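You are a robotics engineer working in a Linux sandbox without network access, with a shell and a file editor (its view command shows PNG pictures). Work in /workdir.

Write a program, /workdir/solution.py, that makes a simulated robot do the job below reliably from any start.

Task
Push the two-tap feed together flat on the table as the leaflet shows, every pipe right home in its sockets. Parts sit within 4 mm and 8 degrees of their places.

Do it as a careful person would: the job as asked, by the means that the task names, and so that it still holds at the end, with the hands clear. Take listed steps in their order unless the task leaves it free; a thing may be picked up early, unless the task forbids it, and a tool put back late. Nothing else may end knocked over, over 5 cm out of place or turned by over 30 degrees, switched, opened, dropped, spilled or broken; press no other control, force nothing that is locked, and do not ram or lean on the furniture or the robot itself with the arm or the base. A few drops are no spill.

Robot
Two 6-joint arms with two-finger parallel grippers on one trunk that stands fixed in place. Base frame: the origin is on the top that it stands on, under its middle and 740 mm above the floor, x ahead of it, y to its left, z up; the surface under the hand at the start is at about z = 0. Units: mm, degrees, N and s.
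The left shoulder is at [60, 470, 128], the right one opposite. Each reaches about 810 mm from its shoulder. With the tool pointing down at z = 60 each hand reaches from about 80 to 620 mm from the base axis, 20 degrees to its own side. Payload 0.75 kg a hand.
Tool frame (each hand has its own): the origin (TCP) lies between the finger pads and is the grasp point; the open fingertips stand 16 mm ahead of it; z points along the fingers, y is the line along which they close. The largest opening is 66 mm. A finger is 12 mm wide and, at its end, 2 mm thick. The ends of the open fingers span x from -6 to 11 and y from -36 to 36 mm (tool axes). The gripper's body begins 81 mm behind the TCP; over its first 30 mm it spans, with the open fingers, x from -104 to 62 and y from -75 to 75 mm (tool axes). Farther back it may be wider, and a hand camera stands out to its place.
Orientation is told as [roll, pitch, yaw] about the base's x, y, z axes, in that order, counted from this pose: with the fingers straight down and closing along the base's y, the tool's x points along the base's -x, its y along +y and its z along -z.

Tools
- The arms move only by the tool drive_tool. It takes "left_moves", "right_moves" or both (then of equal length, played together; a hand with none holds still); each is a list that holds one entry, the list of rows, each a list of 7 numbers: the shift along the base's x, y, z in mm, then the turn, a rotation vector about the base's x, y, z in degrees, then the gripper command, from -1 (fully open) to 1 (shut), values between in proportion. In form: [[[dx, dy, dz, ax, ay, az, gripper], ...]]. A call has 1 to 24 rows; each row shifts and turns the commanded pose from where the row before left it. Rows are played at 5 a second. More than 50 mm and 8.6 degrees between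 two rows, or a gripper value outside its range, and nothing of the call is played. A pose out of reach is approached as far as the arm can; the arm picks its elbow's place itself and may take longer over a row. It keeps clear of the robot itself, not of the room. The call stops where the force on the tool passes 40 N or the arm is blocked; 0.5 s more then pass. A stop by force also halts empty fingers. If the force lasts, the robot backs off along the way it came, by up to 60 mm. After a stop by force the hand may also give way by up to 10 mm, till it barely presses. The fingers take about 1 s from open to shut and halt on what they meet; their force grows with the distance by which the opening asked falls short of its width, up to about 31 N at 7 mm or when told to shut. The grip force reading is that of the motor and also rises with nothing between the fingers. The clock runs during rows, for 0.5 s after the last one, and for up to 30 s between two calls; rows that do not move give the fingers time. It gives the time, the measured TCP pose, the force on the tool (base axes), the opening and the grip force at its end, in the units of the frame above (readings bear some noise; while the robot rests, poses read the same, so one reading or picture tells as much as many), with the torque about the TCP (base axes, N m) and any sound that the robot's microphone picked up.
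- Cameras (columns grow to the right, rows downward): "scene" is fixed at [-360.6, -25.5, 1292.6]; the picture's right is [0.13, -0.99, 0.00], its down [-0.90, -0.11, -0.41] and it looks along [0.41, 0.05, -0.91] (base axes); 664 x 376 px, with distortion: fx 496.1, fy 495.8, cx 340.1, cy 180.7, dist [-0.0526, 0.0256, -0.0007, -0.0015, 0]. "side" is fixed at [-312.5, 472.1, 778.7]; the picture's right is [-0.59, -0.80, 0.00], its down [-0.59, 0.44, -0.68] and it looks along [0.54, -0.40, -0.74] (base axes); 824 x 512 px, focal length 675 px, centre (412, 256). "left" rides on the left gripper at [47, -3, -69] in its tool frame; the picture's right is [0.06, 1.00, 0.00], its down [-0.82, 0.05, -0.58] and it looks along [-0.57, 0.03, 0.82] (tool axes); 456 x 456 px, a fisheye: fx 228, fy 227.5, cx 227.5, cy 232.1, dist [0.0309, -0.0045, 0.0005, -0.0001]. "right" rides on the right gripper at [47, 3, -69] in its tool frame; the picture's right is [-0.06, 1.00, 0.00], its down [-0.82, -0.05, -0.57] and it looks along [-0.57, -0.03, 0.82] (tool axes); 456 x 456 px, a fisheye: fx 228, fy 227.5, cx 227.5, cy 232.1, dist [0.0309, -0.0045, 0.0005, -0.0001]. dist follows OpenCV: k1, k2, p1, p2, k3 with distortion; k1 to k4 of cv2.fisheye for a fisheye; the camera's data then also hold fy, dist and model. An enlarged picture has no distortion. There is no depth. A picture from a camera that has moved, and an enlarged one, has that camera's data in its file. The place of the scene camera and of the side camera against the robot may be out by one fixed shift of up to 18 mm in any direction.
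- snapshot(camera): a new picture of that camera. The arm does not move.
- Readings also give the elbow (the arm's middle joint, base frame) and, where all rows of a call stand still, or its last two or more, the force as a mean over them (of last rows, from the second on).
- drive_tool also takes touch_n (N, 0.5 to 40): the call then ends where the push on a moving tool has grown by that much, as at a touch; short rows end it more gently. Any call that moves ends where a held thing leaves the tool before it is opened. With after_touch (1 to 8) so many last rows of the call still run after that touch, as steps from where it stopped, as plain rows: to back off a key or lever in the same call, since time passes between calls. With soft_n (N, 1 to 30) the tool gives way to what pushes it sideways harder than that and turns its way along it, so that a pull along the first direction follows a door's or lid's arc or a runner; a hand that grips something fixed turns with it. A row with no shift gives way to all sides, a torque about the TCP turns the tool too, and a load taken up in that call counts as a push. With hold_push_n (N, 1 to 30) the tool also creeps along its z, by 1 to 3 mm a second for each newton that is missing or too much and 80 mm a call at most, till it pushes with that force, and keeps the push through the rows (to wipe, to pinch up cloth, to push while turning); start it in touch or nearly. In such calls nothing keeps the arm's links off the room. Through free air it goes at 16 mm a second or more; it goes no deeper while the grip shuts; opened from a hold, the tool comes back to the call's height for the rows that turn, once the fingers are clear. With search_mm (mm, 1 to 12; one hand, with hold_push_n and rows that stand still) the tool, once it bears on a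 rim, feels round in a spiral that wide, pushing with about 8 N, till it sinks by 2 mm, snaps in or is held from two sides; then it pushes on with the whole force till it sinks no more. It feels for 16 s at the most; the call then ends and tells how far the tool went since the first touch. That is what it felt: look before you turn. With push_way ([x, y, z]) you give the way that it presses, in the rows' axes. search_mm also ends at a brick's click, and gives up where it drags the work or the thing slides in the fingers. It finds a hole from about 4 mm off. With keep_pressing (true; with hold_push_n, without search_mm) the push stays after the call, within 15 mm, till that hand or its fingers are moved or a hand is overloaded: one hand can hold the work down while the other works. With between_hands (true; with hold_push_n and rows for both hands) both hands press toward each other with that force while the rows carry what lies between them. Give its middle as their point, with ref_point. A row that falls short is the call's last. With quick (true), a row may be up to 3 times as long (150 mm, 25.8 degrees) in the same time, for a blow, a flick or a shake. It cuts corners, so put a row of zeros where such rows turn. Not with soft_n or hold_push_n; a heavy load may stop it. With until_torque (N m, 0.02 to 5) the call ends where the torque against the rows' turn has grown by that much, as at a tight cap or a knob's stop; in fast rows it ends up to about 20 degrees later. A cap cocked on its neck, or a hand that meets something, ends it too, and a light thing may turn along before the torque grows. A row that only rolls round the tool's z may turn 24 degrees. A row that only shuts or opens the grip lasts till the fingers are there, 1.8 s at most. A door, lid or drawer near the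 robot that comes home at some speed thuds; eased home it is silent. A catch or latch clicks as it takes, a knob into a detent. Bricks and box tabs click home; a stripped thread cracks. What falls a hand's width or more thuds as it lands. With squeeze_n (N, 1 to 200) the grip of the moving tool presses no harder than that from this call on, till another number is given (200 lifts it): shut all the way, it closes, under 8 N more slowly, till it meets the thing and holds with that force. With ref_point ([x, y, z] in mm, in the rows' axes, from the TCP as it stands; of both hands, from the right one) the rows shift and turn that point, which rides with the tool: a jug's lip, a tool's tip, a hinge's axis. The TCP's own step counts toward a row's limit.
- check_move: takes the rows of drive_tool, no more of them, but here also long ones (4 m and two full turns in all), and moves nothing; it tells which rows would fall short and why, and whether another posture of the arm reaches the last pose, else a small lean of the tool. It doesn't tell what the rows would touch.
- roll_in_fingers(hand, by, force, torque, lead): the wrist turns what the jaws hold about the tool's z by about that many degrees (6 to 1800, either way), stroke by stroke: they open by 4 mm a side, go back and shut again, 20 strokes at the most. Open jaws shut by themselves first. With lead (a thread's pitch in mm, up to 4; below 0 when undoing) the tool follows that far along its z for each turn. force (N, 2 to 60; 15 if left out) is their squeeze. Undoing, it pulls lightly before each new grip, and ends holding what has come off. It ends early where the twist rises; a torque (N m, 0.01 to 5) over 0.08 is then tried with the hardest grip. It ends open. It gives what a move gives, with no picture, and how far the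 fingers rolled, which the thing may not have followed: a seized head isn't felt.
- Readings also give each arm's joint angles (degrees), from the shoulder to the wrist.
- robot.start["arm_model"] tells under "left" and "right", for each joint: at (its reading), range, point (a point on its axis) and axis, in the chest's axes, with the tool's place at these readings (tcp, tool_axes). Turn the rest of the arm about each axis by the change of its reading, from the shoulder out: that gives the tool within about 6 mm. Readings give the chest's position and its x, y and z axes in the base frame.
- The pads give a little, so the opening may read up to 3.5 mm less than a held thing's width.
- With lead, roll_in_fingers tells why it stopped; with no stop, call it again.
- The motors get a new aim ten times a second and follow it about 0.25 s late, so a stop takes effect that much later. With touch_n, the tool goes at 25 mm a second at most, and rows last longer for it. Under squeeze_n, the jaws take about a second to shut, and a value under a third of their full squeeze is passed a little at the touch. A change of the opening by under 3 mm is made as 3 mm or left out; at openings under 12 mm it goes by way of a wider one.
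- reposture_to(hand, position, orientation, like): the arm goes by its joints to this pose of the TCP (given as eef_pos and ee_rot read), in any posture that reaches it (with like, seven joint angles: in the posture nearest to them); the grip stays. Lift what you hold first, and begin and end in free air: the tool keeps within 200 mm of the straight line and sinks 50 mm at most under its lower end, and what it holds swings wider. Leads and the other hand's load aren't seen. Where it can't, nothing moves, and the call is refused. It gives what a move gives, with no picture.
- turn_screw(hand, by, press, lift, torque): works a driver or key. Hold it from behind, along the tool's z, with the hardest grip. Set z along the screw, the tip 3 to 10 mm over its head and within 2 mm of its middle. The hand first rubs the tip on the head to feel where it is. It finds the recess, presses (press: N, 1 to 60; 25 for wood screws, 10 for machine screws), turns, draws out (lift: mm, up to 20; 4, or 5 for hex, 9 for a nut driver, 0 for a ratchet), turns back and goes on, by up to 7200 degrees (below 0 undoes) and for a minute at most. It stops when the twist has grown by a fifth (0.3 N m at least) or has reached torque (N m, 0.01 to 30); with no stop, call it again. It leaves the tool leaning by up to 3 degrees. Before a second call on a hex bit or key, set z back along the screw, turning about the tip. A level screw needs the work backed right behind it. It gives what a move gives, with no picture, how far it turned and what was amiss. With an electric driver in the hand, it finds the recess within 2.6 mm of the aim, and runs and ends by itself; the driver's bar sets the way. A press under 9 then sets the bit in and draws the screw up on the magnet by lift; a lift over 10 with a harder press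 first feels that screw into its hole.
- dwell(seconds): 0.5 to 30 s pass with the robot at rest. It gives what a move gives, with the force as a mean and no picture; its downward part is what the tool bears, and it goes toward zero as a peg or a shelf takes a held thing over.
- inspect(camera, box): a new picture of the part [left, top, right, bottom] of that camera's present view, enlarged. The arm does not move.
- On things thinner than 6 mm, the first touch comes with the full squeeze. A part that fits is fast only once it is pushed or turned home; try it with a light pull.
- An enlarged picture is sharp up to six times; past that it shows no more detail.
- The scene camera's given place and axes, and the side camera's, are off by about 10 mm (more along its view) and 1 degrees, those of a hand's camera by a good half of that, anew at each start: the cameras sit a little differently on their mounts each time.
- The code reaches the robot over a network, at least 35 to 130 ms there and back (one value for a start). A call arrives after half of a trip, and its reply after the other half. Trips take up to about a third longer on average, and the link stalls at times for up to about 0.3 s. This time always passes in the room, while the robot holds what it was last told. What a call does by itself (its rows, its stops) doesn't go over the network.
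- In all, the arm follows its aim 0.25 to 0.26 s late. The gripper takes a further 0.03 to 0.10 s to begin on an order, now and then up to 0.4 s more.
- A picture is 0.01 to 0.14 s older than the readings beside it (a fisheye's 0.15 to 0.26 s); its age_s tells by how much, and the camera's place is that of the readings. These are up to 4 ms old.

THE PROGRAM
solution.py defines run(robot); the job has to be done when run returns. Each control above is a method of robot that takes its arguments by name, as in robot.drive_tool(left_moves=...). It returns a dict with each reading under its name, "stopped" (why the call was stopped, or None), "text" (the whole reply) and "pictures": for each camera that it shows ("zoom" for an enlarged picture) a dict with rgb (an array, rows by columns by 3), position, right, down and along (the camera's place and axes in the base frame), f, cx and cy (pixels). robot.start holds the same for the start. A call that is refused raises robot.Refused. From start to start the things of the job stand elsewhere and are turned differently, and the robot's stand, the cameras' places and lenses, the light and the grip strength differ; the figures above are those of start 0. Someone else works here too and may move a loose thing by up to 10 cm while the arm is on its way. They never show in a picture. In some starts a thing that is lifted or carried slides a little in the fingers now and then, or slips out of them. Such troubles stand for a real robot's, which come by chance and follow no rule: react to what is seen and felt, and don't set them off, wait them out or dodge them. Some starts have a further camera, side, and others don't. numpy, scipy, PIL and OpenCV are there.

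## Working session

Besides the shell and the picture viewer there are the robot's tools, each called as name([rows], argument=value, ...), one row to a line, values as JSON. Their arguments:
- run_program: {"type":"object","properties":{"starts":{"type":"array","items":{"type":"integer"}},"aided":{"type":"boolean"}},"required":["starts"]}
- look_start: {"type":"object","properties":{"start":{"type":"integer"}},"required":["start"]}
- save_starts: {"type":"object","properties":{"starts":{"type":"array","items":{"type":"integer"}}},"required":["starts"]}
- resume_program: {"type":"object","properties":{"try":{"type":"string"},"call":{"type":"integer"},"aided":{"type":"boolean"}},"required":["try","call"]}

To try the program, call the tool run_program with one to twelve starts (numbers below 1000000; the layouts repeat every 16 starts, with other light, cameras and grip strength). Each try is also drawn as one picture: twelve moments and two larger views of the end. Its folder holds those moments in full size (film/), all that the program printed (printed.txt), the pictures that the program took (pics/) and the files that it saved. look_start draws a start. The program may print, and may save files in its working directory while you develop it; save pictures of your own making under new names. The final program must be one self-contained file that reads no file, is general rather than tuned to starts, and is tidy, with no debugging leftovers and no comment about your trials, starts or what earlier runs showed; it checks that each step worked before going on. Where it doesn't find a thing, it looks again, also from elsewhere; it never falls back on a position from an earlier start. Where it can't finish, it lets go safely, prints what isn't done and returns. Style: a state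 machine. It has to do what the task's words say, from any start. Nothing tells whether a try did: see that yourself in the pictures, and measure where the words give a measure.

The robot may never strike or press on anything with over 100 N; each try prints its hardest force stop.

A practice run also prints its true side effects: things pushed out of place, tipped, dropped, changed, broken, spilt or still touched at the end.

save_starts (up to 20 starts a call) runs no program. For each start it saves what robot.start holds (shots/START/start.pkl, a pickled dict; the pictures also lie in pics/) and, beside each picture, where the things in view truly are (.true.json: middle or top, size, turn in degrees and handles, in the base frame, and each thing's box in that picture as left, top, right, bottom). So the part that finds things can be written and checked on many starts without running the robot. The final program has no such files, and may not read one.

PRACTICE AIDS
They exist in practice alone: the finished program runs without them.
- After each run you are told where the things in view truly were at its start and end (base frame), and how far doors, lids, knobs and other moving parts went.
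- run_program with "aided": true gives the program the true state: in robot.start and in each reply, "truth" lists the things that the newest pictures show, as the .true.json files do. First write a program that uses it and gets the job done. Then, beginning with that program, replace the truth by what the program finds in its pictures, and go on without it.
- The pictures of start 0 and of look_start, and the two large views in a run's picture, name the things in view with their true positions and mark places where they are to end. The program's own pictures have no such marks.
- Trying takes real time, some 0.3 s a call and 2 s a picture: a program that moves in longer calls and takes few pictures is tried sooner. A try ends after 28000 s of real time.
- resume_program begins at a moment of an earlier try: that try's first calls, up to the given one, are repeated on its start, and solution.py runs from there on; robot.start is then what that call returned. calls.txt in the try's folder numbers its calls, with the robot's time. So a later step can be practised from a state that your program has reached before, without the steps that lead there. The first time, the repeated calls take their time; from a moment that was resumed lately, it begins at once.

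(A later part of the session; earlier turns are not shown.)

View /workdir/tmp/a.png

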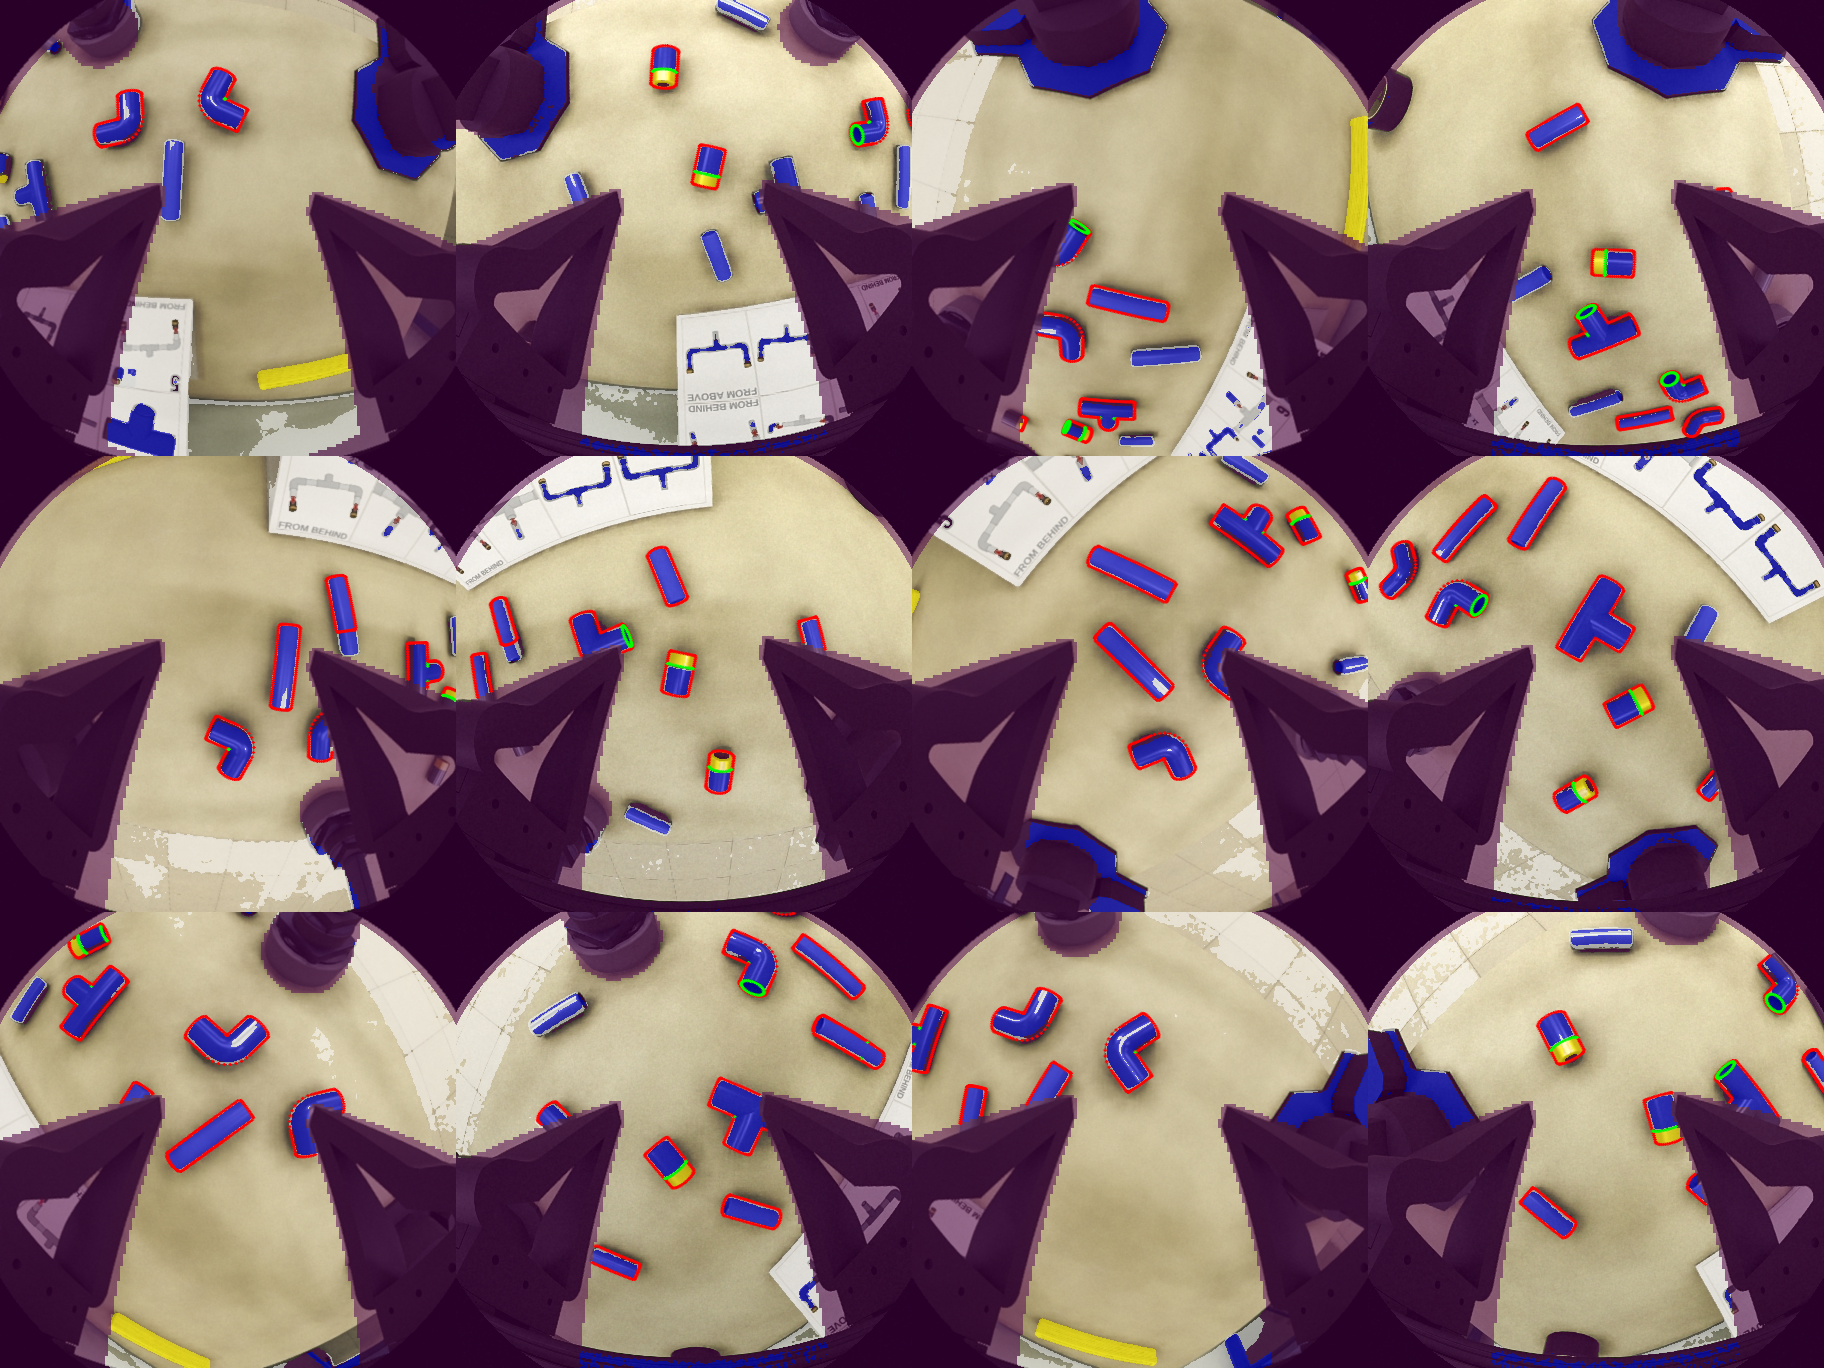

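```bash
cd /workdir; ls; ls parts src tmp | head -100; wc -l parts/*
```

```text
parts
pics
runs
shots
solution.py
src
start0
tmp
parts:
10_geometry.py
20_kinematics.py
30_shapes.py
40_pictures.py
50_arm.py
60_map.py

src:
__pycache__
dev.py
dv.py
kin.py
load.py
mont.py
rec.py
tr.py
vis.py

tmp:
a.png
b.png
dims.py
feed_cat.py
fing.py
k2.py
k3.py
kinerr.pkl
kinerr.py
leaf.png
sc0.png
sc1.png
sc2.png
sc3.png
surv.py
   80 parts/10_geometry.py
   58 parts/20_kinematics.py
  100 parts/30_shapes.py
  279 parts/40_pictures.py
   62 parts/50_arm.py
  252 parts/60_map.py
  831 total
```

```bash
cd /workdir; cat parts/10_geometry.py parts/20_kinematics.py parts/30_shapes.py
```

```text
import itertools

import cv2
import numpy as np
from scipy.ndimage import gaussian_filter1d

# ---------------------------------------------------------------- geometry (mm, degrees)

EX, EY, EZ = np.eye(3)


def rot(vector):
    return cv2.Rodrigues(np.radians(np.asarray(vector, float)))[0]


def rotvec(R):
    return np.degrees(cv2.Rodrigues(np.ascontiguousarray(R))[0].ravel())


def frame(position=(0, 0, 0), R=np.eye(3)):
    T = np.eye(4)
    T[:3, :3], T[:3, 3] = R, position
    return T


def flat(x, y, z, yaw):
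    return frame((x, y, z), rot(yaw * EZ))


def inverse(T):
    return frame(-T[:3, :3].T @ T[:3, 3], T[:3, :3].T)


def apply(T, points):
    return np.asarray(points, float) @ T[:3, :3].T + T[:3, 3]


def shifted(T, by):
    return frame(T[:3, 3] + by, T[:3, :3])


def stepped(T, step):
    """T after a shift and a turn about its own origin, both along the base's axes."""
    return frame(T[:3, 3] + step[:3], rot(step[3:]) @ T[:3, :3])


def difference(A, B):
    """The step that takes frame B to frame A."""
    return np.r_[A[:3, 3] - B[:3, 3], rotvec(A[:3, :3] @ B[:3, :3].T)]


def length(v):
    return np.sqrt(np.sum(np.square(v), axis=-1))


def unit(v):
    return v / np.maximum(length(v), 1e-9)[..., None]


def heading(v):
    return float(np.degrees(np.arctan2(v[1], v[0])))


def toward(angle):
    return rot(angle * EZ)[:, 0]


def wrap(angle, period=360):
    return (angle + period / 2) % period - period / 2


def gaps(balls, others):
    """Surface distances between two sets of balls, each row x, y, z, radius."""
    return length(balls[:, None, :3] - others[:, :3]) - balls[:, 3:] - others[:, 3]


def placed(T, balls):
    return np.c_[apply(T, balls[:, :3]), balls[:, 3]]


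# ---------------------------------------------------------------- kinematics and the robot's bulk

UPPER_ARM, FOREARM, HAND = np.array([59.55, 0, 300]), 300.0, 200.0
FLANGE_TO_TOOL = np.array([[0, 0, 1.0], [0, 1, 0], [-1, 0, 0]])
JOINT_RANGE = np.array([[-170, 170], [-95, 66], [12, 165], [-120, 120], [9, 120], [-169, 169]])
FULL_OPENING = 66.0
FINGER_BALLS = np.array([[0, 1, 11, 5], [0, 2, 3, 7], [0, 3, -8, 10], [0, 5, -22, 14],
                         [0, 8, -40, 19], [0, 14, -60, 24]], float)
PALM_BALLS = np.array([[x, y, -93, 17] for x in (-9, 9) for y in (-62, -40, -14, 14, 40, 62)]
                      + [[53, 0, -76, 13], [36, 0, -92, 13], [-45, 0, -115, 20], [-82, 0, -104, 30],
                         [0, 0, -130, 34], [0, 0, -165, 34], [0, 0, -200, 40]], float)


def shoulder(side):
    return np.array([60, 470 * side, 128.0])


def tool_axes(facing, lean):
    """The camera's side of the hand looks toward `facing`; the fingers point that way by `lean`."""
    return rot(facing * EZ) @ rot(-lean * EY) @ np.diag([1.0, -1, -1])


def forward(side, q):
    """The tool's frame and the elbow at the joint angles q."""
    waist = rot(-side * q[0] * EZ)
    elbow = shoulder(side) + waist @ rot(q[1] * EY) @ UPPER_ARM
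    forearm = waist @ rot((q[1] + q[2] - 90) * EY)
    flange = forearm @ rot(-side * q[3] * EX) @ rot(q[4] * EY) @ rot(-side * q[5] * EX)
    return frame(elbow + FOREARM * forearm[:, 0] + HAND * flange[:, 0], flange @ FLANGE_TO_TOOL), elbow


def joints_for(side, T):
    """Joint angles that put the tool at T, or as near to it as the arm stretches."""
    wrist = T[:3, 3] - HAND * T[:3, 2] - shoulder(side)
    out, span, upper = length(wrist[:2]), length(wrist), length(UPPER_ARM)
    cosine = np.clip((upper ** 2 + span ** 2 - FOREARM ** 2) / (2 * upper * span), -1, 1)
    rise = np.arctan2(wrist[2], out) + np.arccos(cosine)
    second = 90 - np.degrees(rise + np.arctan2(UPPER_ARM[0], UPPER_ARM[2]))
    pitch = -heading((out - upper * np.cos(rise), wrist[2] - upper * np.sin(rise)))
    M = (rot(heading(wrist) * EZ) @ rot(pitch * EY)).T @ T[:3, :3] @ FLANGE_TO_TOOL.T
    return np.array([-side * heading(wrist), second, pitch - second + 90,
                     -side * heading((-M[2, 0], M[1, 0])),
                     np.degrees(np.arccos(np.clip(M[0, 0], -1, 1))),
                     -side * heading((M[0, 2], M[0, 1]))])


def within_range(q):
    return bool(np.all((q > JOINT_RANGE[:, 0]) & (q < JOINT_RANGE[:, 1])))


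def arm_balls(T, elbow, opening):
    """Balls that cover fingers, hand and forearm, in that order."""
    finger = FINGER_BALLS + [0, opening / 2, 0, 0]
    hand = placed(T, np.vstack([finger, finger * [1, -1, 1, 1], PALM_BALLS]))
    forearm = np.linspace(hand[-1, :3], elbow, 7)[1:]
    return np.vstack([hand, np.c_[forearm, np.full(6, 45.0)]])


# ---------------------------------------------------------------- the parts and the leaflet's plan

PIPE_RADIUS, FITTING_RADIUS, BORE_RADIUS, DEPTH = 13.0, 16.0, 13.3, 28.0
TABLE, GREY, BRASS, PAPER, HIDDEN = range(5)


class Shape:
    """A kind of part, made of level tubes. A port is the frame of an open end, x pointing out."""

    def __init__(self, name, radius):
        self.name, self.radius, self.is_pipe = name, radius, radius == PIPE_RADIUS
        self.ports, self.tubes = [], np.zeros((0, 7))
        self.sides, self.rims = np.zeros((0, 8)), np.zeros((0, 14))
        self.balls = np.zeros((0, 4))

    def tube(self, start, end, colour=GREY, thinner=0.0, overlap=0.0):
        span, radius = length(end - start), self.radius - thinner
        axis, count = (end - start) / span, max(1, round(span / 2.5))
        along = np.linspace(start, end, 2 * count + 1)[1::2]
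        self.tubes = np.vstack([self.tubes, [*(start - overlap * axis), *(end + overlap * axis), radius]])
        self.sides = np.vstack([self.sides, np.c_[along, np.tile([*axis, radius, colour], (count, 1))]])
        inside = np.linspace(start, end, 2 + int(span / 10))
        self.balls = np.vstack([self.balls, np.c_[inside, np.full(len(inside), radius)]])
        return self

    def rim(self, port, back, radius, slopes, colour=GREY, crease=False):
        """A round edge between two faces whose normals lean outward by `slopes`."""
        turn = np.radians(np.arange(5, 360, 10))[:, None]
        axis, out = port[:3, 0], np.cos(turn) * port[:3, 1] + np.sin(turn) * EZ
        normals = [np.cos(slope) * out + np.sin(slope) * axis for slope in np.radians(slopes)]
        rows = np.c_[port[:3, 3] - back * axis + radius * out, np.cross(axis, out), np.hstack(normals),
                     np.tile([colour, crease], (len(out), 1))]
        self.rims = np.vstack([self.rims, rows])
        return self

    def end(self, port, chamfer, colour=GREY, thinner=0.0):
        self.rim(port, chamfer, self.radius - thinner, (0, 45), colour)
        return self.rim(port, 0, self.radius - thinner - chamfer, (45, 90), colour)

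    def opening(self, distance, angle):
        port = flat(*distance * toward(angle), angle)
        self.ports.append(port)
        if self.is_pipe:
            return self.end(port, 1.2)
        return self.end(port, 0.6).rim(port, 0, BORE_RADIUS, (90, 90), crease=True)

    def outline(self, eye):
        """Points, tangents, outward normals, colours and crease flags of the edges seen from `eye`."""
        axis, radius = self.sides[:, 3:6], self.sides[:, 6:7]
        sight = eye - self.sides[:, :3]
        sight -= axis * np.sum(sight * axis, 1, keepdims=True)
        cosine = np.minimum(radius / np.maximum(length(sight), 1e-6)[:, None], 1)
        across = np.sqrt(1 - cosine ** 2) * np.cross(axis, unit(sight))
        normals = np.vstack([cosine * unit(sight) + across, cosine * unit(sight) - across])
        sides = np.vstack([self.sides, self.sides])
        sight = unit(eye - self.rims[:, :3])
        first, second = np.sum(sight * self.rims[:, 6:9], 1), np.sum(sight * self.rims[:, 9:12], 1)
        rims = self.rims[np.where(self.rims[:, 13] > 0, first > 0.2, first * second < 0)]
        outward = unit(np.cross(rims[:, 3:6], eye - rims[:, :3]))
        outward *= np.sign(np.sum(outward * (rims[:, 6:9] + rims[:, 9:12]), 1, keepdims=True))
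        return (np.vstack([sides[:, :3] + sides[:, 6:7] * normals, rims[:, :3]]),
                np.vstack([sides[:, 3:6], rims[:, 3:6]]), np.vstack([normals, outward]),
                np.r_[sides[:, 7], rims[:, 12]], np.r_[np.zeros(len(sides)), rims[:, 13]] > 0)

    def hit(self, T, eye, rays, swell=0.0):
        """How far each ray from `eye` runs before it meets this shape placed at T."""
        start, end = self.tubes[:, :3], self.tubes[:, 3:6]
        axis, offset, rays = unit(end - start), apply(inverse(T), eye) - start, rays @ T[:3, :3]
        along, slope = np.sum(offset * axis, 1), rays @ axis.T + 1e-12
        a, b = np.maximum(1 - slope ** 2, 1e-9), rays @ offset.T - slope * along
        square = b * b - a * (length(offset) ** 2 - along ** 2 - (self.tubes[:, 6] + swell) ** 2)
        root = np.sqrt(np.maximum(square, 0))
        caps = (-swell - along) / slope, (length(end - start) + swell - along) / slope
        enter = np.maximum((-b - root) / a, np.minimum(*caps))
        leave = np.minimum((-b + root) / a, np.maximum(*caps))
        return np.where((square > 0) & (enter < leave) & (leave > 0), enter, np.inf).min(1)


def pipe_shape(name, span):
    body = (span / 2 - 1.2) * EX
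    return Shape(name, PIPE_RADIUS).tube(-body, body).opening(span / 2, 0).opening(span / 2, 180)


def elbow_shape(bend=16.5):
    shape = Shape("elbow", FITTING_RADIUS).tube(bend * EX, 46.4 * EX).tube(bend * EY, 46.4 * EY)
    arc = [bend * (EX + EY + toward(angle)) for angle in np.linspace(180, 270, 9)]
    for start, end in zip(arc, arc[1:]):
        shape.tube(start, end, overlap=1.6)
    return shape.opening(47, 0).opening(47, 90)


LONG_PIPE, SHORT_PIPE, ELBOW = pipe_shape("long pipe", 100), pipe_shape("short pipe", 70), elbow_shape()
TEE = (Shape("tee", FITTING_RADIUS).tube(-45.4 * EX, 45.4 * EX).tube(0 * EY, 46.4 * EY)
       .opening(46, 0).opening(46, 180).opening(47, 90))
SOCKET = (Shape("socket", FITTING_RADIUS).tube(-23.4 * EX, 9 * EX).tube(9 * EX, 23 * EX, BRASS, 0.3)
          .opening(24, 180).end(frame(24 * EX), 1.0, BRASS, 0.3)
          .rim(frame(9 * EX), 0, FITTING_RADIUS, (0, 0), crease=True))
KIT = {TEE: 1, LONG_PIPE: 2, ELBOW: 2, SHORT_PIPE: 3, SOCKET: 2}
```

```bash
cd /workdir; cat parts/40_pictures.py parts/50_arm.py
```

```text
# ---------------------------------------------------------------- pictures

FINGER_CORNER = np.array([2.5, FULL_OPENING / 2 + 0.7, 16.0])
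FINGER_FACES = np.array([[0, -1, -0.02, -0.3], [0, 1, 0.3, 7], [1, 0, 0.27, 6.9], [-1, 0, 0.22, 9.5],
                         [0, 0, 1, 16], [0, 0, -1, 85]])
MAST_BALLS = np.array([[0, 0, 4, 56], [0, 0, 30, 52], [0, 0, 70, 40]]
                      + [[0, 0, z, 30] for z in range(100, 600, 20)], float)
BASE_BALLS = np.array([[x, y * side, z, radius] for side in (1, -1) for x, y, z, radius in
                       [(60, 470, -150, 197), (60, 470, 40, 72), (60, 470, 120, 65)]], float)


def camera_frame(shot):
    axes = np.column_stack([shot["right"], shot["down"], shot["along"]])
    return frame(shot["position"], rot(rotvec(axes)))


def meets_balls(eye, rays, balls):
    offset = balls[:, :3] - eye
    along = rays @ offset.T
    return np.any((along > 0) & (length(offset) ** 2 - along ** 2 < balls[:, 3] ** 2), 1)


def meets_fingers(eye, rays, T, opening, swell):
    met = np.zeros(len(rays), bool)
    for mirror in ([1, 1, 1], [1, -1, 1]):
        origin = apply(inverse(T), eye) * mirror - opening / 2 * EY
        slope = (rays @ T[:3, :3] * mirror) @ FINGER_FACES[:, :3].T + 1e-12
        reach = (FINGER_FACES[:, 3] + swell - FINGER_FACES[:, :3] @ origin) / slope
        met |= np.where(slope < 0, reach, 0).max(1) < np.where(slope > 0, reach, np.inf).min(1)
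    return met


def summit(score, steps):
    """Where each row of `score` peaks, between the steps, and the nearest step's index."""
    index, row = np.clip(score.argmax(1), 1, len(steps) - 2), np.arange(len(score))
    a, b, c = score[row, index - 1], score[row, index], score[row, index + 1]
    between = np.clip(0.5 * (a - c) / np.minimum(a - 2 * b + c, -1e-9), -1, 1)
    return steps[index] + between * (steps[1] - steps[0]), index


class Picture:
    """A hand camera's picture. The parts are bluer than the table, their brass is yellower."""

    def __init__(self, shot, arm):
        self.arm, self.joints = arm, arm.joints
        self.rgb = shot["rgb"].astype(np.float32)
        self.distortion = shot["dist"] if shot.get("model") == "fisheye" else None
        self.focal = np.array([shot["f"], shot.get("fy", shot["f"])])
        self.centre = np.array([shot["cx"], shot["cy"]])
        smooth = cv2.GaussianBlur(self.rgb, (0, 0), 1.0)
        self.hue = np.log(smooth[..., :2].mean(2) + 6) - np.log(smooth[..., 2] + 6)
        self.light = smooth.mean(2)
        self.pixels = np.dstack(np.meshgrid(*map(np.arange, self.light.shape[::-1]))).astype(float)
        self.inside = np.ones(self.light.shape, np.uint8)
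        if self.distortion is not None:
            radius = length(self.pixels - self.centre)
            lit = cv2.erode((self.light > 20).astype(np.uint8), np.ones((3, 3))) > 0
            self.inside = (radius < np.percentile(radius[lit], 99.8) - 5).astype(np.uint8)
        self.labels = None
        self.update_pose()

    def update_pose(self):
        self.T = self.arm.tool_at(self.joints) @ self.arm.mount
        self.eye = self.T[:3, 3]

    def stretch(self, angle):
        return np.polyval([*self.distortion[::-1], 1], angle ** 2)

    def project(self, points):
        local = (points - self.eye) @ self.T[:3, :3]
        if self.distortion is None:
            return local[..., :2] / np.maximum(local[..., 2:], 1e-3) * self.focal + self.centre
        angle = np.arctan2(length(local[..., :2]), local[..., 2])[..., None]
        angle = np.minimum(angle, 1.6)
        return unit(local[..., :2]) * angle * self.stretch(angle) * self.focal + self.centre

    def rays(self, pixels):
        plane = (np.asarray(pixels, float) - self.centre) / self.focal
        if self.distortion is None:
            return unit(np.concatenate([plane, np.ones_like(plane[..., :1])], -1)) @ self.T[:3, :3].T
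        angle = seen = length(plane)[..., None]
        for _ in range(4):
            angle = seen / self.stretch(angle)
        return np.concatenate([unit(plane) * np.sin(angle), np.cos(angle)], -1) @ self.T[:3, :3].T

    def on_plane(self, pixels, z):
        rays = self.rays(pixels)
        return self.eye + rays * (self.eye[2] - z) / np.maximum(-rays[..., 2:], 0.05)

    @staticmethod
    def sample(image, pixels, mode=cv2.INTER_LINEAR, outside=0):
        if not pixels.size:
            return np.zeros(pixels.shape[:-1], image.dtype)
        grid = np.clip(pixels, -1e4, 1e4).astype(np.float32).reshape(len(pixels), -1, 2)
        values = cv2.remap(image, grid, None, mode, borderMode=cv2.BORDER_CONSTANT, borderValue=outside)
        return values.reshape(pixels.shape[:-1] + image.shape[2:])

    def label_at(self, pixels):
        return self.sample(self.labels, pixels, cv2.INTER_NEAREST, HIDDEN)

    def classify(self, hidden):
        """Labels each pixel; `hidden` tells which rays end on something known that is not a part."""
        rays = self.rays(self.pixels[1::3, 1::3])
        masked = hidden(self.eye, rays.reshape(-1, 3)).reshape(rays.shape[:2]) | (rays[..., 2] > -0.3)
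        masked = cv2.resize(masked.astype(np.uint8), self.light.shape[::-1], interpolation=cv2.INTER_NEAREST)
        shown = (masked == 0) & (self.inside > 0)
        bright = shown & (self.light > 0.6 * np.percentile(self.light[self.inside > 0], 80))
        bright = bright if bright.any() else self.inside > 0
        hue = self.hue - np.percentile(self.hue[bright], 65)
        self.shade = self.light / np.median(self.light[bright])
        self.labels = np.select(
            [~shown, (hue < -0.19) & (self.shade < 0.95), (hue > 0.33) & (self.shade > 0.3),
             self.shade < 0.35, hue < -0.09], [HIDDEN, GREY, BRASS, HIDDEN, PAPER], TABLE).astype(np.uint8)

    def edges(self, shape, T, others=(), hidden=None):
        """The visible edge points of a shape at T, with their places and directions in the picture."""
        points, tangents, normals, colours, creases = shape.outline(apply(inverse(T), self.eye))
        points, tangents, normals = apply(T, points), tangents @ T[:3, :3].T, normals @ T[:3, :3].T
        pixels, rays = self.project(points), unit(points + 0.9 * normals - self.eye)
        met = np.min([other.hit(at, self.eye, rays) for other, at in [(shape, T), *others]], 0)
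        keep = met > length(points - self.eye) + np.where(creases, -5, 1.5)
        keep &= self.sample(self.inside, pixels, cv2.INTER_NEAREST) > 0
        if hidden:
            keep &= ~hidden(self.eye, rays)
        along = unit(self.project(points + 0.1 * tangents) - pixels)
        across = along[:, ::-1] * [-1, 1]
        scale = 10 * np.sum(across * (self.project(points + 0.1 * normals) - pixels), 1)
        fields = dict(point=points, normal=normals, colour=colours, free=np.isinf(met) & ~creases, pixel=pixels,
                      along=along, across=across * np.sign(scale)[:, None], scale=np.abs(scale) + 1e-3)
        return {name: values[keep] for name, values in fields.items()}

    def offsets(self, edges, reach, sharp):
        """How far outside the predicted edges the real ones lie (mm), and how clear each is (0 to 1)."""
        spread = np.maximum(reach * edges["scale"], 2.0)[:, None]
        span = min(1.5 * spread.max(), 70) + 5
        steps, row = np.arange(-span, span + 0.1, 0.5 if sharp else 1.0), np.arange(len(spread))
        lines = edges["pixel"][:, None] + steps[:, None] * edges["across"][:, None]
        strips = lines[:, :, None] + np.array([-1.5, 0, 1.5])[:, None] * edges["along"][:, None, None]
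        inside = gaussian_filter1d(self.sample(self.inside, lines, cv2.INTER_NEAREST) * 1.0, 3, axis=1) > 0.97
        window = np.exp(-0.5 * (steps / spread) ** 2) * (np.abs(steps) < 1.5 * spread) * inside
        if sharp:
            colour = self.sample(self.rgb, strips, cv2.INTER_CUBIC).mean(2)
            slope = 2 * length(gaussian_filter1d(colour, 1.6, axis=1, order=1)
                               - gaussian_filter1d(colour, 5, axis=1, order=1))
            _, index = summit(slope * window, steps)
            between, _ = summit(np.take_along_axis(slope, index[:, None] + [-1, 0, 1], 1), np.array([-0.5, 0, 0.5]))
            clear = np.clip((slope[row, index] - 2) / 6, 0, 1) * inside[row, index]
            return (steps[index] + between) / edges["scale"], clear
        slope = gaussian_filter1d(self.sample(self.hue, strips).mean(2), 1.5, axis=1, order=1)
        slope *= np.where(edges["colour"] == BRASS, -1, 1)[:, None]
        slope *= np.clip(self.sample(self.light, lines) / 25 - 1, 0, 1)
        found, index = summit(slope * window, steps)
        clear = np.clip((slope[row, index] - 0.008) / 0.02, 0, 1) * edges["free"] * inside[row, index]
        return found / edges["scale"] + 0.4, clear

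    def probes(self, edges, by):
        """Pixels `by` mm outside the free edges (inside, if negative)."""
        return (edges["pixel"] + by * edges["scale"][:, None] * edges["across"])[edges["free"]]

    def match(self, spot):
        """The shape and pose that best explain the labels around a spot of the picture."""
        centre = self.on_plane(spot, 15)
        spacing = length(self.project(centre + 3 * EX) - spot) / 2 + length(self.project(centre + 3 * EY) - spot) / 2
        shifts = spacing * np.array(list(itertools.product(range(-5, 6), repeat=2)))[:, None]
        best = (0, None, None)
        for shape in KIT:
            for yaw in range(0, 180 if shape.is_pipe else 360, 12):
                T = flat(*centre[:2], shape.radius, yaw)
                T = shifted(T, -T[:3, :3] @ shape.balls[:, :3].mean(0))
                edges = self.edges(shape, T)
                if edges["free"].sum() < 20:
                    continue
                inner = self.label_at(shifts + self.probes(edges, -4))
                outer = self.label_at(shifts + self.probes(edges, 4))
                score = ((inner == edges["colour"][edges["free"]]).mean(1) + 0.5 * (inner == HIDDEN).mean(1)
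                         + np.isin(outer, (TABLE, PAPER)).mean(1) - 3 * (outer == HIDDEN).mean(1) - 1)
                if score.max() > best[0]:
                    moved = self.on_plane(spot + shifts[score > score.max() - 0.02].mean((0, 1)), 15) - centre
                    best = (score.max(), shape, shifted(T, moved))
        return best

    def support(self, edges):
        """How many edge points can be judged, and the shares with the part inside and none outside."""
        inner, outer = (self.label_at(self.probes(edges, by)) for by in (-4, 4))
        shown = inner != HIDDEN
        if shown.sum() < 20:
            return 0, 1.0, 1.0
        return shown.sum(), np.isin(inner[shown], (GREY, BRASS)).mean(), (outer != GREY).mean()

    def strangers(self, known):
        """Scores, shapes and poses of whole parts in view that the `known` ones don't account for."""
        rest = np.isin(self.labels, (GREY, BRASS))
        rays, unexplained = self.rays(self.pixels[rest]), np.ones(rest.sum(), bool)
        for shape, T in known:
            near = unexplained & meets_balls(self.eye, rays, np.array([[*T[:3, 3], 65]]))
            unexplained[near] = np.isinf(shape.hit(T, self.eye, rays[near], swell=3))
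        rest[rest] = unexplained
        rest = cv2.morphologyEx(rest.astype(np.uint8), cv2.MORPH_CLOSE, np.ones((3, 3)))
        count, blobs, sizes, spots = cv2.connectedComponentsWithStats(cv2.morphologyEx(rest, cv2.MORPH_OPEN, np.ones((3, 3))))
        found = []
        for index in range(1, count):
            distance = length(self.on_plane(spots[index], 15) - self.eye)
            area = sizes[index, 4] * (distance / self.focal[0]) ** 2
            if distance > 2.2 * self.eye[2] or not 600 < area < 9000:
                continue
            blob = (blobs == index).astype(np.uint8)
            ring = self.labels[cv2.dilate(blob, np.ones((13, 13))) > cv2.dilate(blob, np.ones((7, 7)))]
            if (ring == TABLE).mean() > 0.5:
                found.append(self.match(spots[index]))
        return sorted((match for match in found if match[0] > 0.7), key=lambda match: -match[0])


def find_mount(arm, shots):
    """The camera's true place on the hand, from the corners of the open fingertips, or None."""
    pictures = [Picture(shot, arm) for shot in shots]
    light = np.max([shot["rgb"].mean(2) / np.percentile(shot["rgb"].mean(2), 80) for shot in shots], 0)
    picture, rays = pictures[-1], []
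    for side in (-1, 1):
        expected = picture.project(apply(arm.tool, FINGER_CORNER * [1, side, 1]))
        pixels = expected + np.dstack(np.meshgrid(*[np.arange(-45, 45, 0.25)] * 2))
        patch = picture.sample(light.astype(np.float32), pixels, cv2.INTER_CUBIC)
        dark = pixels[patch < (np.percentile(patch, 5) + np.percentile(patch, 70)) / 2]
        rays.append(picture.rays(dark[np.argmin(dark @ [0.5 * side, 1])]) @ arm.tool[:3, :3])
    normal = unit(np.cross(*rays))
    turn = rot(np.degrees(np.cross(unit(EY - normal[1] * normal), EY)))
    rays = np.array(rays) @ turn.T
    ranges = np.linalg.lstsq(np.c_[-rays[0], rays[1]], 2 * FINGER_CORNER[1] * EY, rcond=None)[0]
    mount = frame(FINGER_CORNER * [1, 0, 1] - ranges @ rays / 2, turn @ arm.mount[:3, :3])
    change = difference(mount, arm.given_mount)
    return mount if length(change[:3]) < 22 and length(change[3:]) < 2.5 else None


class Leaflet:
    """The standing leaflet: a tent whose frame lies in the middle of its front foot, x pointing back."""

    WIDTH, DEPTH, HEIGHT, LEAN = 420.0, 195.0, 268.0, np.radians(20)

    def __init__(self, T):
        self.T = T
        cosine, sine = np.cos(self.LEAN), np.sin(self.LEAN)
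        self.faces = np.array([[-cosine, 0, sine, 0], [cosine, 0, sine, cosine * self.DEPTH], [0, 0, 1, self.HEIGHT],
                               [0, 1, 0, self.WIDTH / 2], [0, -1, 0, self.WIDTH / 2]])

    def gap(self, balls):
        beyond = apply(inverse(self.T), balls[:, :3]) @ self.faces[:, :3].T - self.faces[:, 3]
        pair = np.c_[beyond[:, :3].max(1), beyond[:, 3:].max(1)]
        return (length(np.maximum(pair, 0)) + np.minimum(pair.max(1), 0) - balls[:, 3]).min()

    @classmethod
    def find(cls, pictures, cell=4.0):
        """Looks for a straight foot with printed paper behind it and bare table in front and beside it."""
        grid = np.dstack(np.meshgrid(np.arange(-500, 700, cell), np.arange(-600, 600, cell), [0.0]))
        votes = np.zeros(grid.shape[:2], np.float32)
        for picture in pictures:
            picture.update_pose()
            shade = picture.shade * picture.rgb.mean(2) / np.maximum(picture.light, 1)
            blank = cv2.morphologyEx(shade, cv2.MORPH_CLOSE, np.ones((7, 7)))
            table = picture.labels == TABLE
            ink = (shade < 0.6 * blank) & (blank > 0.7) & (cv2.blur(table * 1.0, (9, 9)) < 0.1) & (picture.inside > 0)
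            printed = (cv2.blur(ink * 1.0, (45, 45)) > 0.012) & np.isin(picture.labels, (PAPER, GREY))
            votes += picture.sample((1.0 * printed - table).astype(np.float32), picture.project(grid))
        votes = np.clip(votes, -1, 1)
        offsets = cell * np.dstack(np.meshgrid(*[np.arange(-64, 65)] * 2, [0.0]))

        def best(yaw):
            back, aside = np.moveaxis(np.abs(offsets @ rot(yaw * EZ) - 30 * EX)[..., :2], 2, 0)
            inner = np.clip((30 - back) / cell + 0.5, 0, 1) * np.clip((cls.WIDTH / 2 - aside) / cell + 0.5, 0, 1)
            outer = (offsets @ toward(yaw) > -25) & (offsets @ toward(yaw) < 60) & (aside < cls.WIDTH / 2 + 25)
            kernel = (2 * inner - outer).astype(np.float32)
            score = cv2.filter2D(votes, -1, kernel, borderType=cv2.BORDER_CONSTANT) / np.abs(kernel).sum()
            score[(grid - 150 * EX) @ toward(yaw) < 0] = -1
            return score.max(), yaw, grid.reshape(-1, 3)[score.argmax()]

        yaw = max(map(best, range(0, 360, 6)), key=lambda entry: entry[0])[1]
        score, yaw, foot = max(map(best, range(yaw - 5, yaw + 6)), key=lambda entry: entry[0])
        cls.score = score
        return cls(flat(*foot, yaw)) if score > 0.5 else None


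# ---------------------------------------------------------------- an arm

DEAD_BAND = np.array([0.13, 0.6, 0.4, 0.3, 0.2, 0.35])


class Arm:
    """One arm. Its true pose is the read one, corrected by `errors`: six joint offsets, a shift and a tilt."""

    def __init__(self, name, index, start):
        self.name, self.side, self.slots = name, 1 - 2 * index, slice(12 * index, 12 * index + 12)
        self.errors, self.held, self.grip = np.zeros(12), None, -1.0
        self.read(start)
        self.given_mount = inverse(forward(self.side, self.joints)[0]) @ camera_frame(start["pictures"][name])
        self.mount, self.last_seen = self.given_mount, self.tool
        self.command, self.slack, self.sag = self.joints, np.zeros(6), np.zeros(6)

    def read(self, reply):
        roll, pitch, yaw = reply[self.name + "_ee_rot"]
        axes = rot(yaw * EZ) @ rot(pitch * EY) @ rot(roll * EX) @ np.diag([-1.0, 1, -1])
        self.joints = joints_for(self.side, frame(reply[self.name + "_eef_pos"], axes))
        self.opening = reply[self.name + "_grip_width"]
        self.force = np.array(reply.get(self.name + "_mean force", reply[self.name + "_contact_force"]))

    def read_picture(self, shot):
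        self.joints = joints_for(self.side, camera_frame(shot) @ inverse(self.given_mount))

    def tool_at(self, joints, errors=None):
        errors = self.errors if errors is None else errors
        T = forward(self.side, joints + errors[:6])[0]
        return frame(T[:3, 3] + errors[6:9], T[:3, :3] @ rot(errors[9:]))

    @property
    def tool(self):
        return self.tool_at(self.joints)

    def joints_to(self, T):
        """The readings at which the tool truly stands at T."""
        bare = frame(T[:3, 3] - self.errors[6:9], T[:3, :3] @ rot(-self.errors[9:]))
        return joints_for(self.side, bare) - self.errors[:6]

    def balls(self, joints=None, opening=None):
        joints = self.joints if joints is None else joints
        return arm_balls(self.tool_at(joints), forward(self.side, joints)[1], opening or self.opening)

    def rows(self, path, pace):
        """Rows that lead the readings along a path of joint angles, allowing for sag and friction."""
        rows, here = [], self.joints
        for target in path:
            change = difference(*(forward(self.side, q)[0] for q in (target, here)))
            count = int(max(length(change[:3]) / pace, length(change[3:]) / 6, np.abs(target - here).max() / 6)) + 1
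            moving = np.abs(target - here) > 0.04
            self.slack = np.where(moving, DEAD_BAND * np.sign(target - here), self.slack)
            for joints in np.linspace(here, np.where(moving, target, here), count + 1)[1:]:
                command = joints - self.sag + self.slack
                step = difference(*(forward(self.side, q)[0] for q in (command, self.command)))
                pieces = int(max(length(step[:3]) / 48, length(step[3:]) / 8.3)) + 1
                rows += [[*step / pieces, self.grip]] * pieces
                self.command = command
            here = joints
        return rows
```

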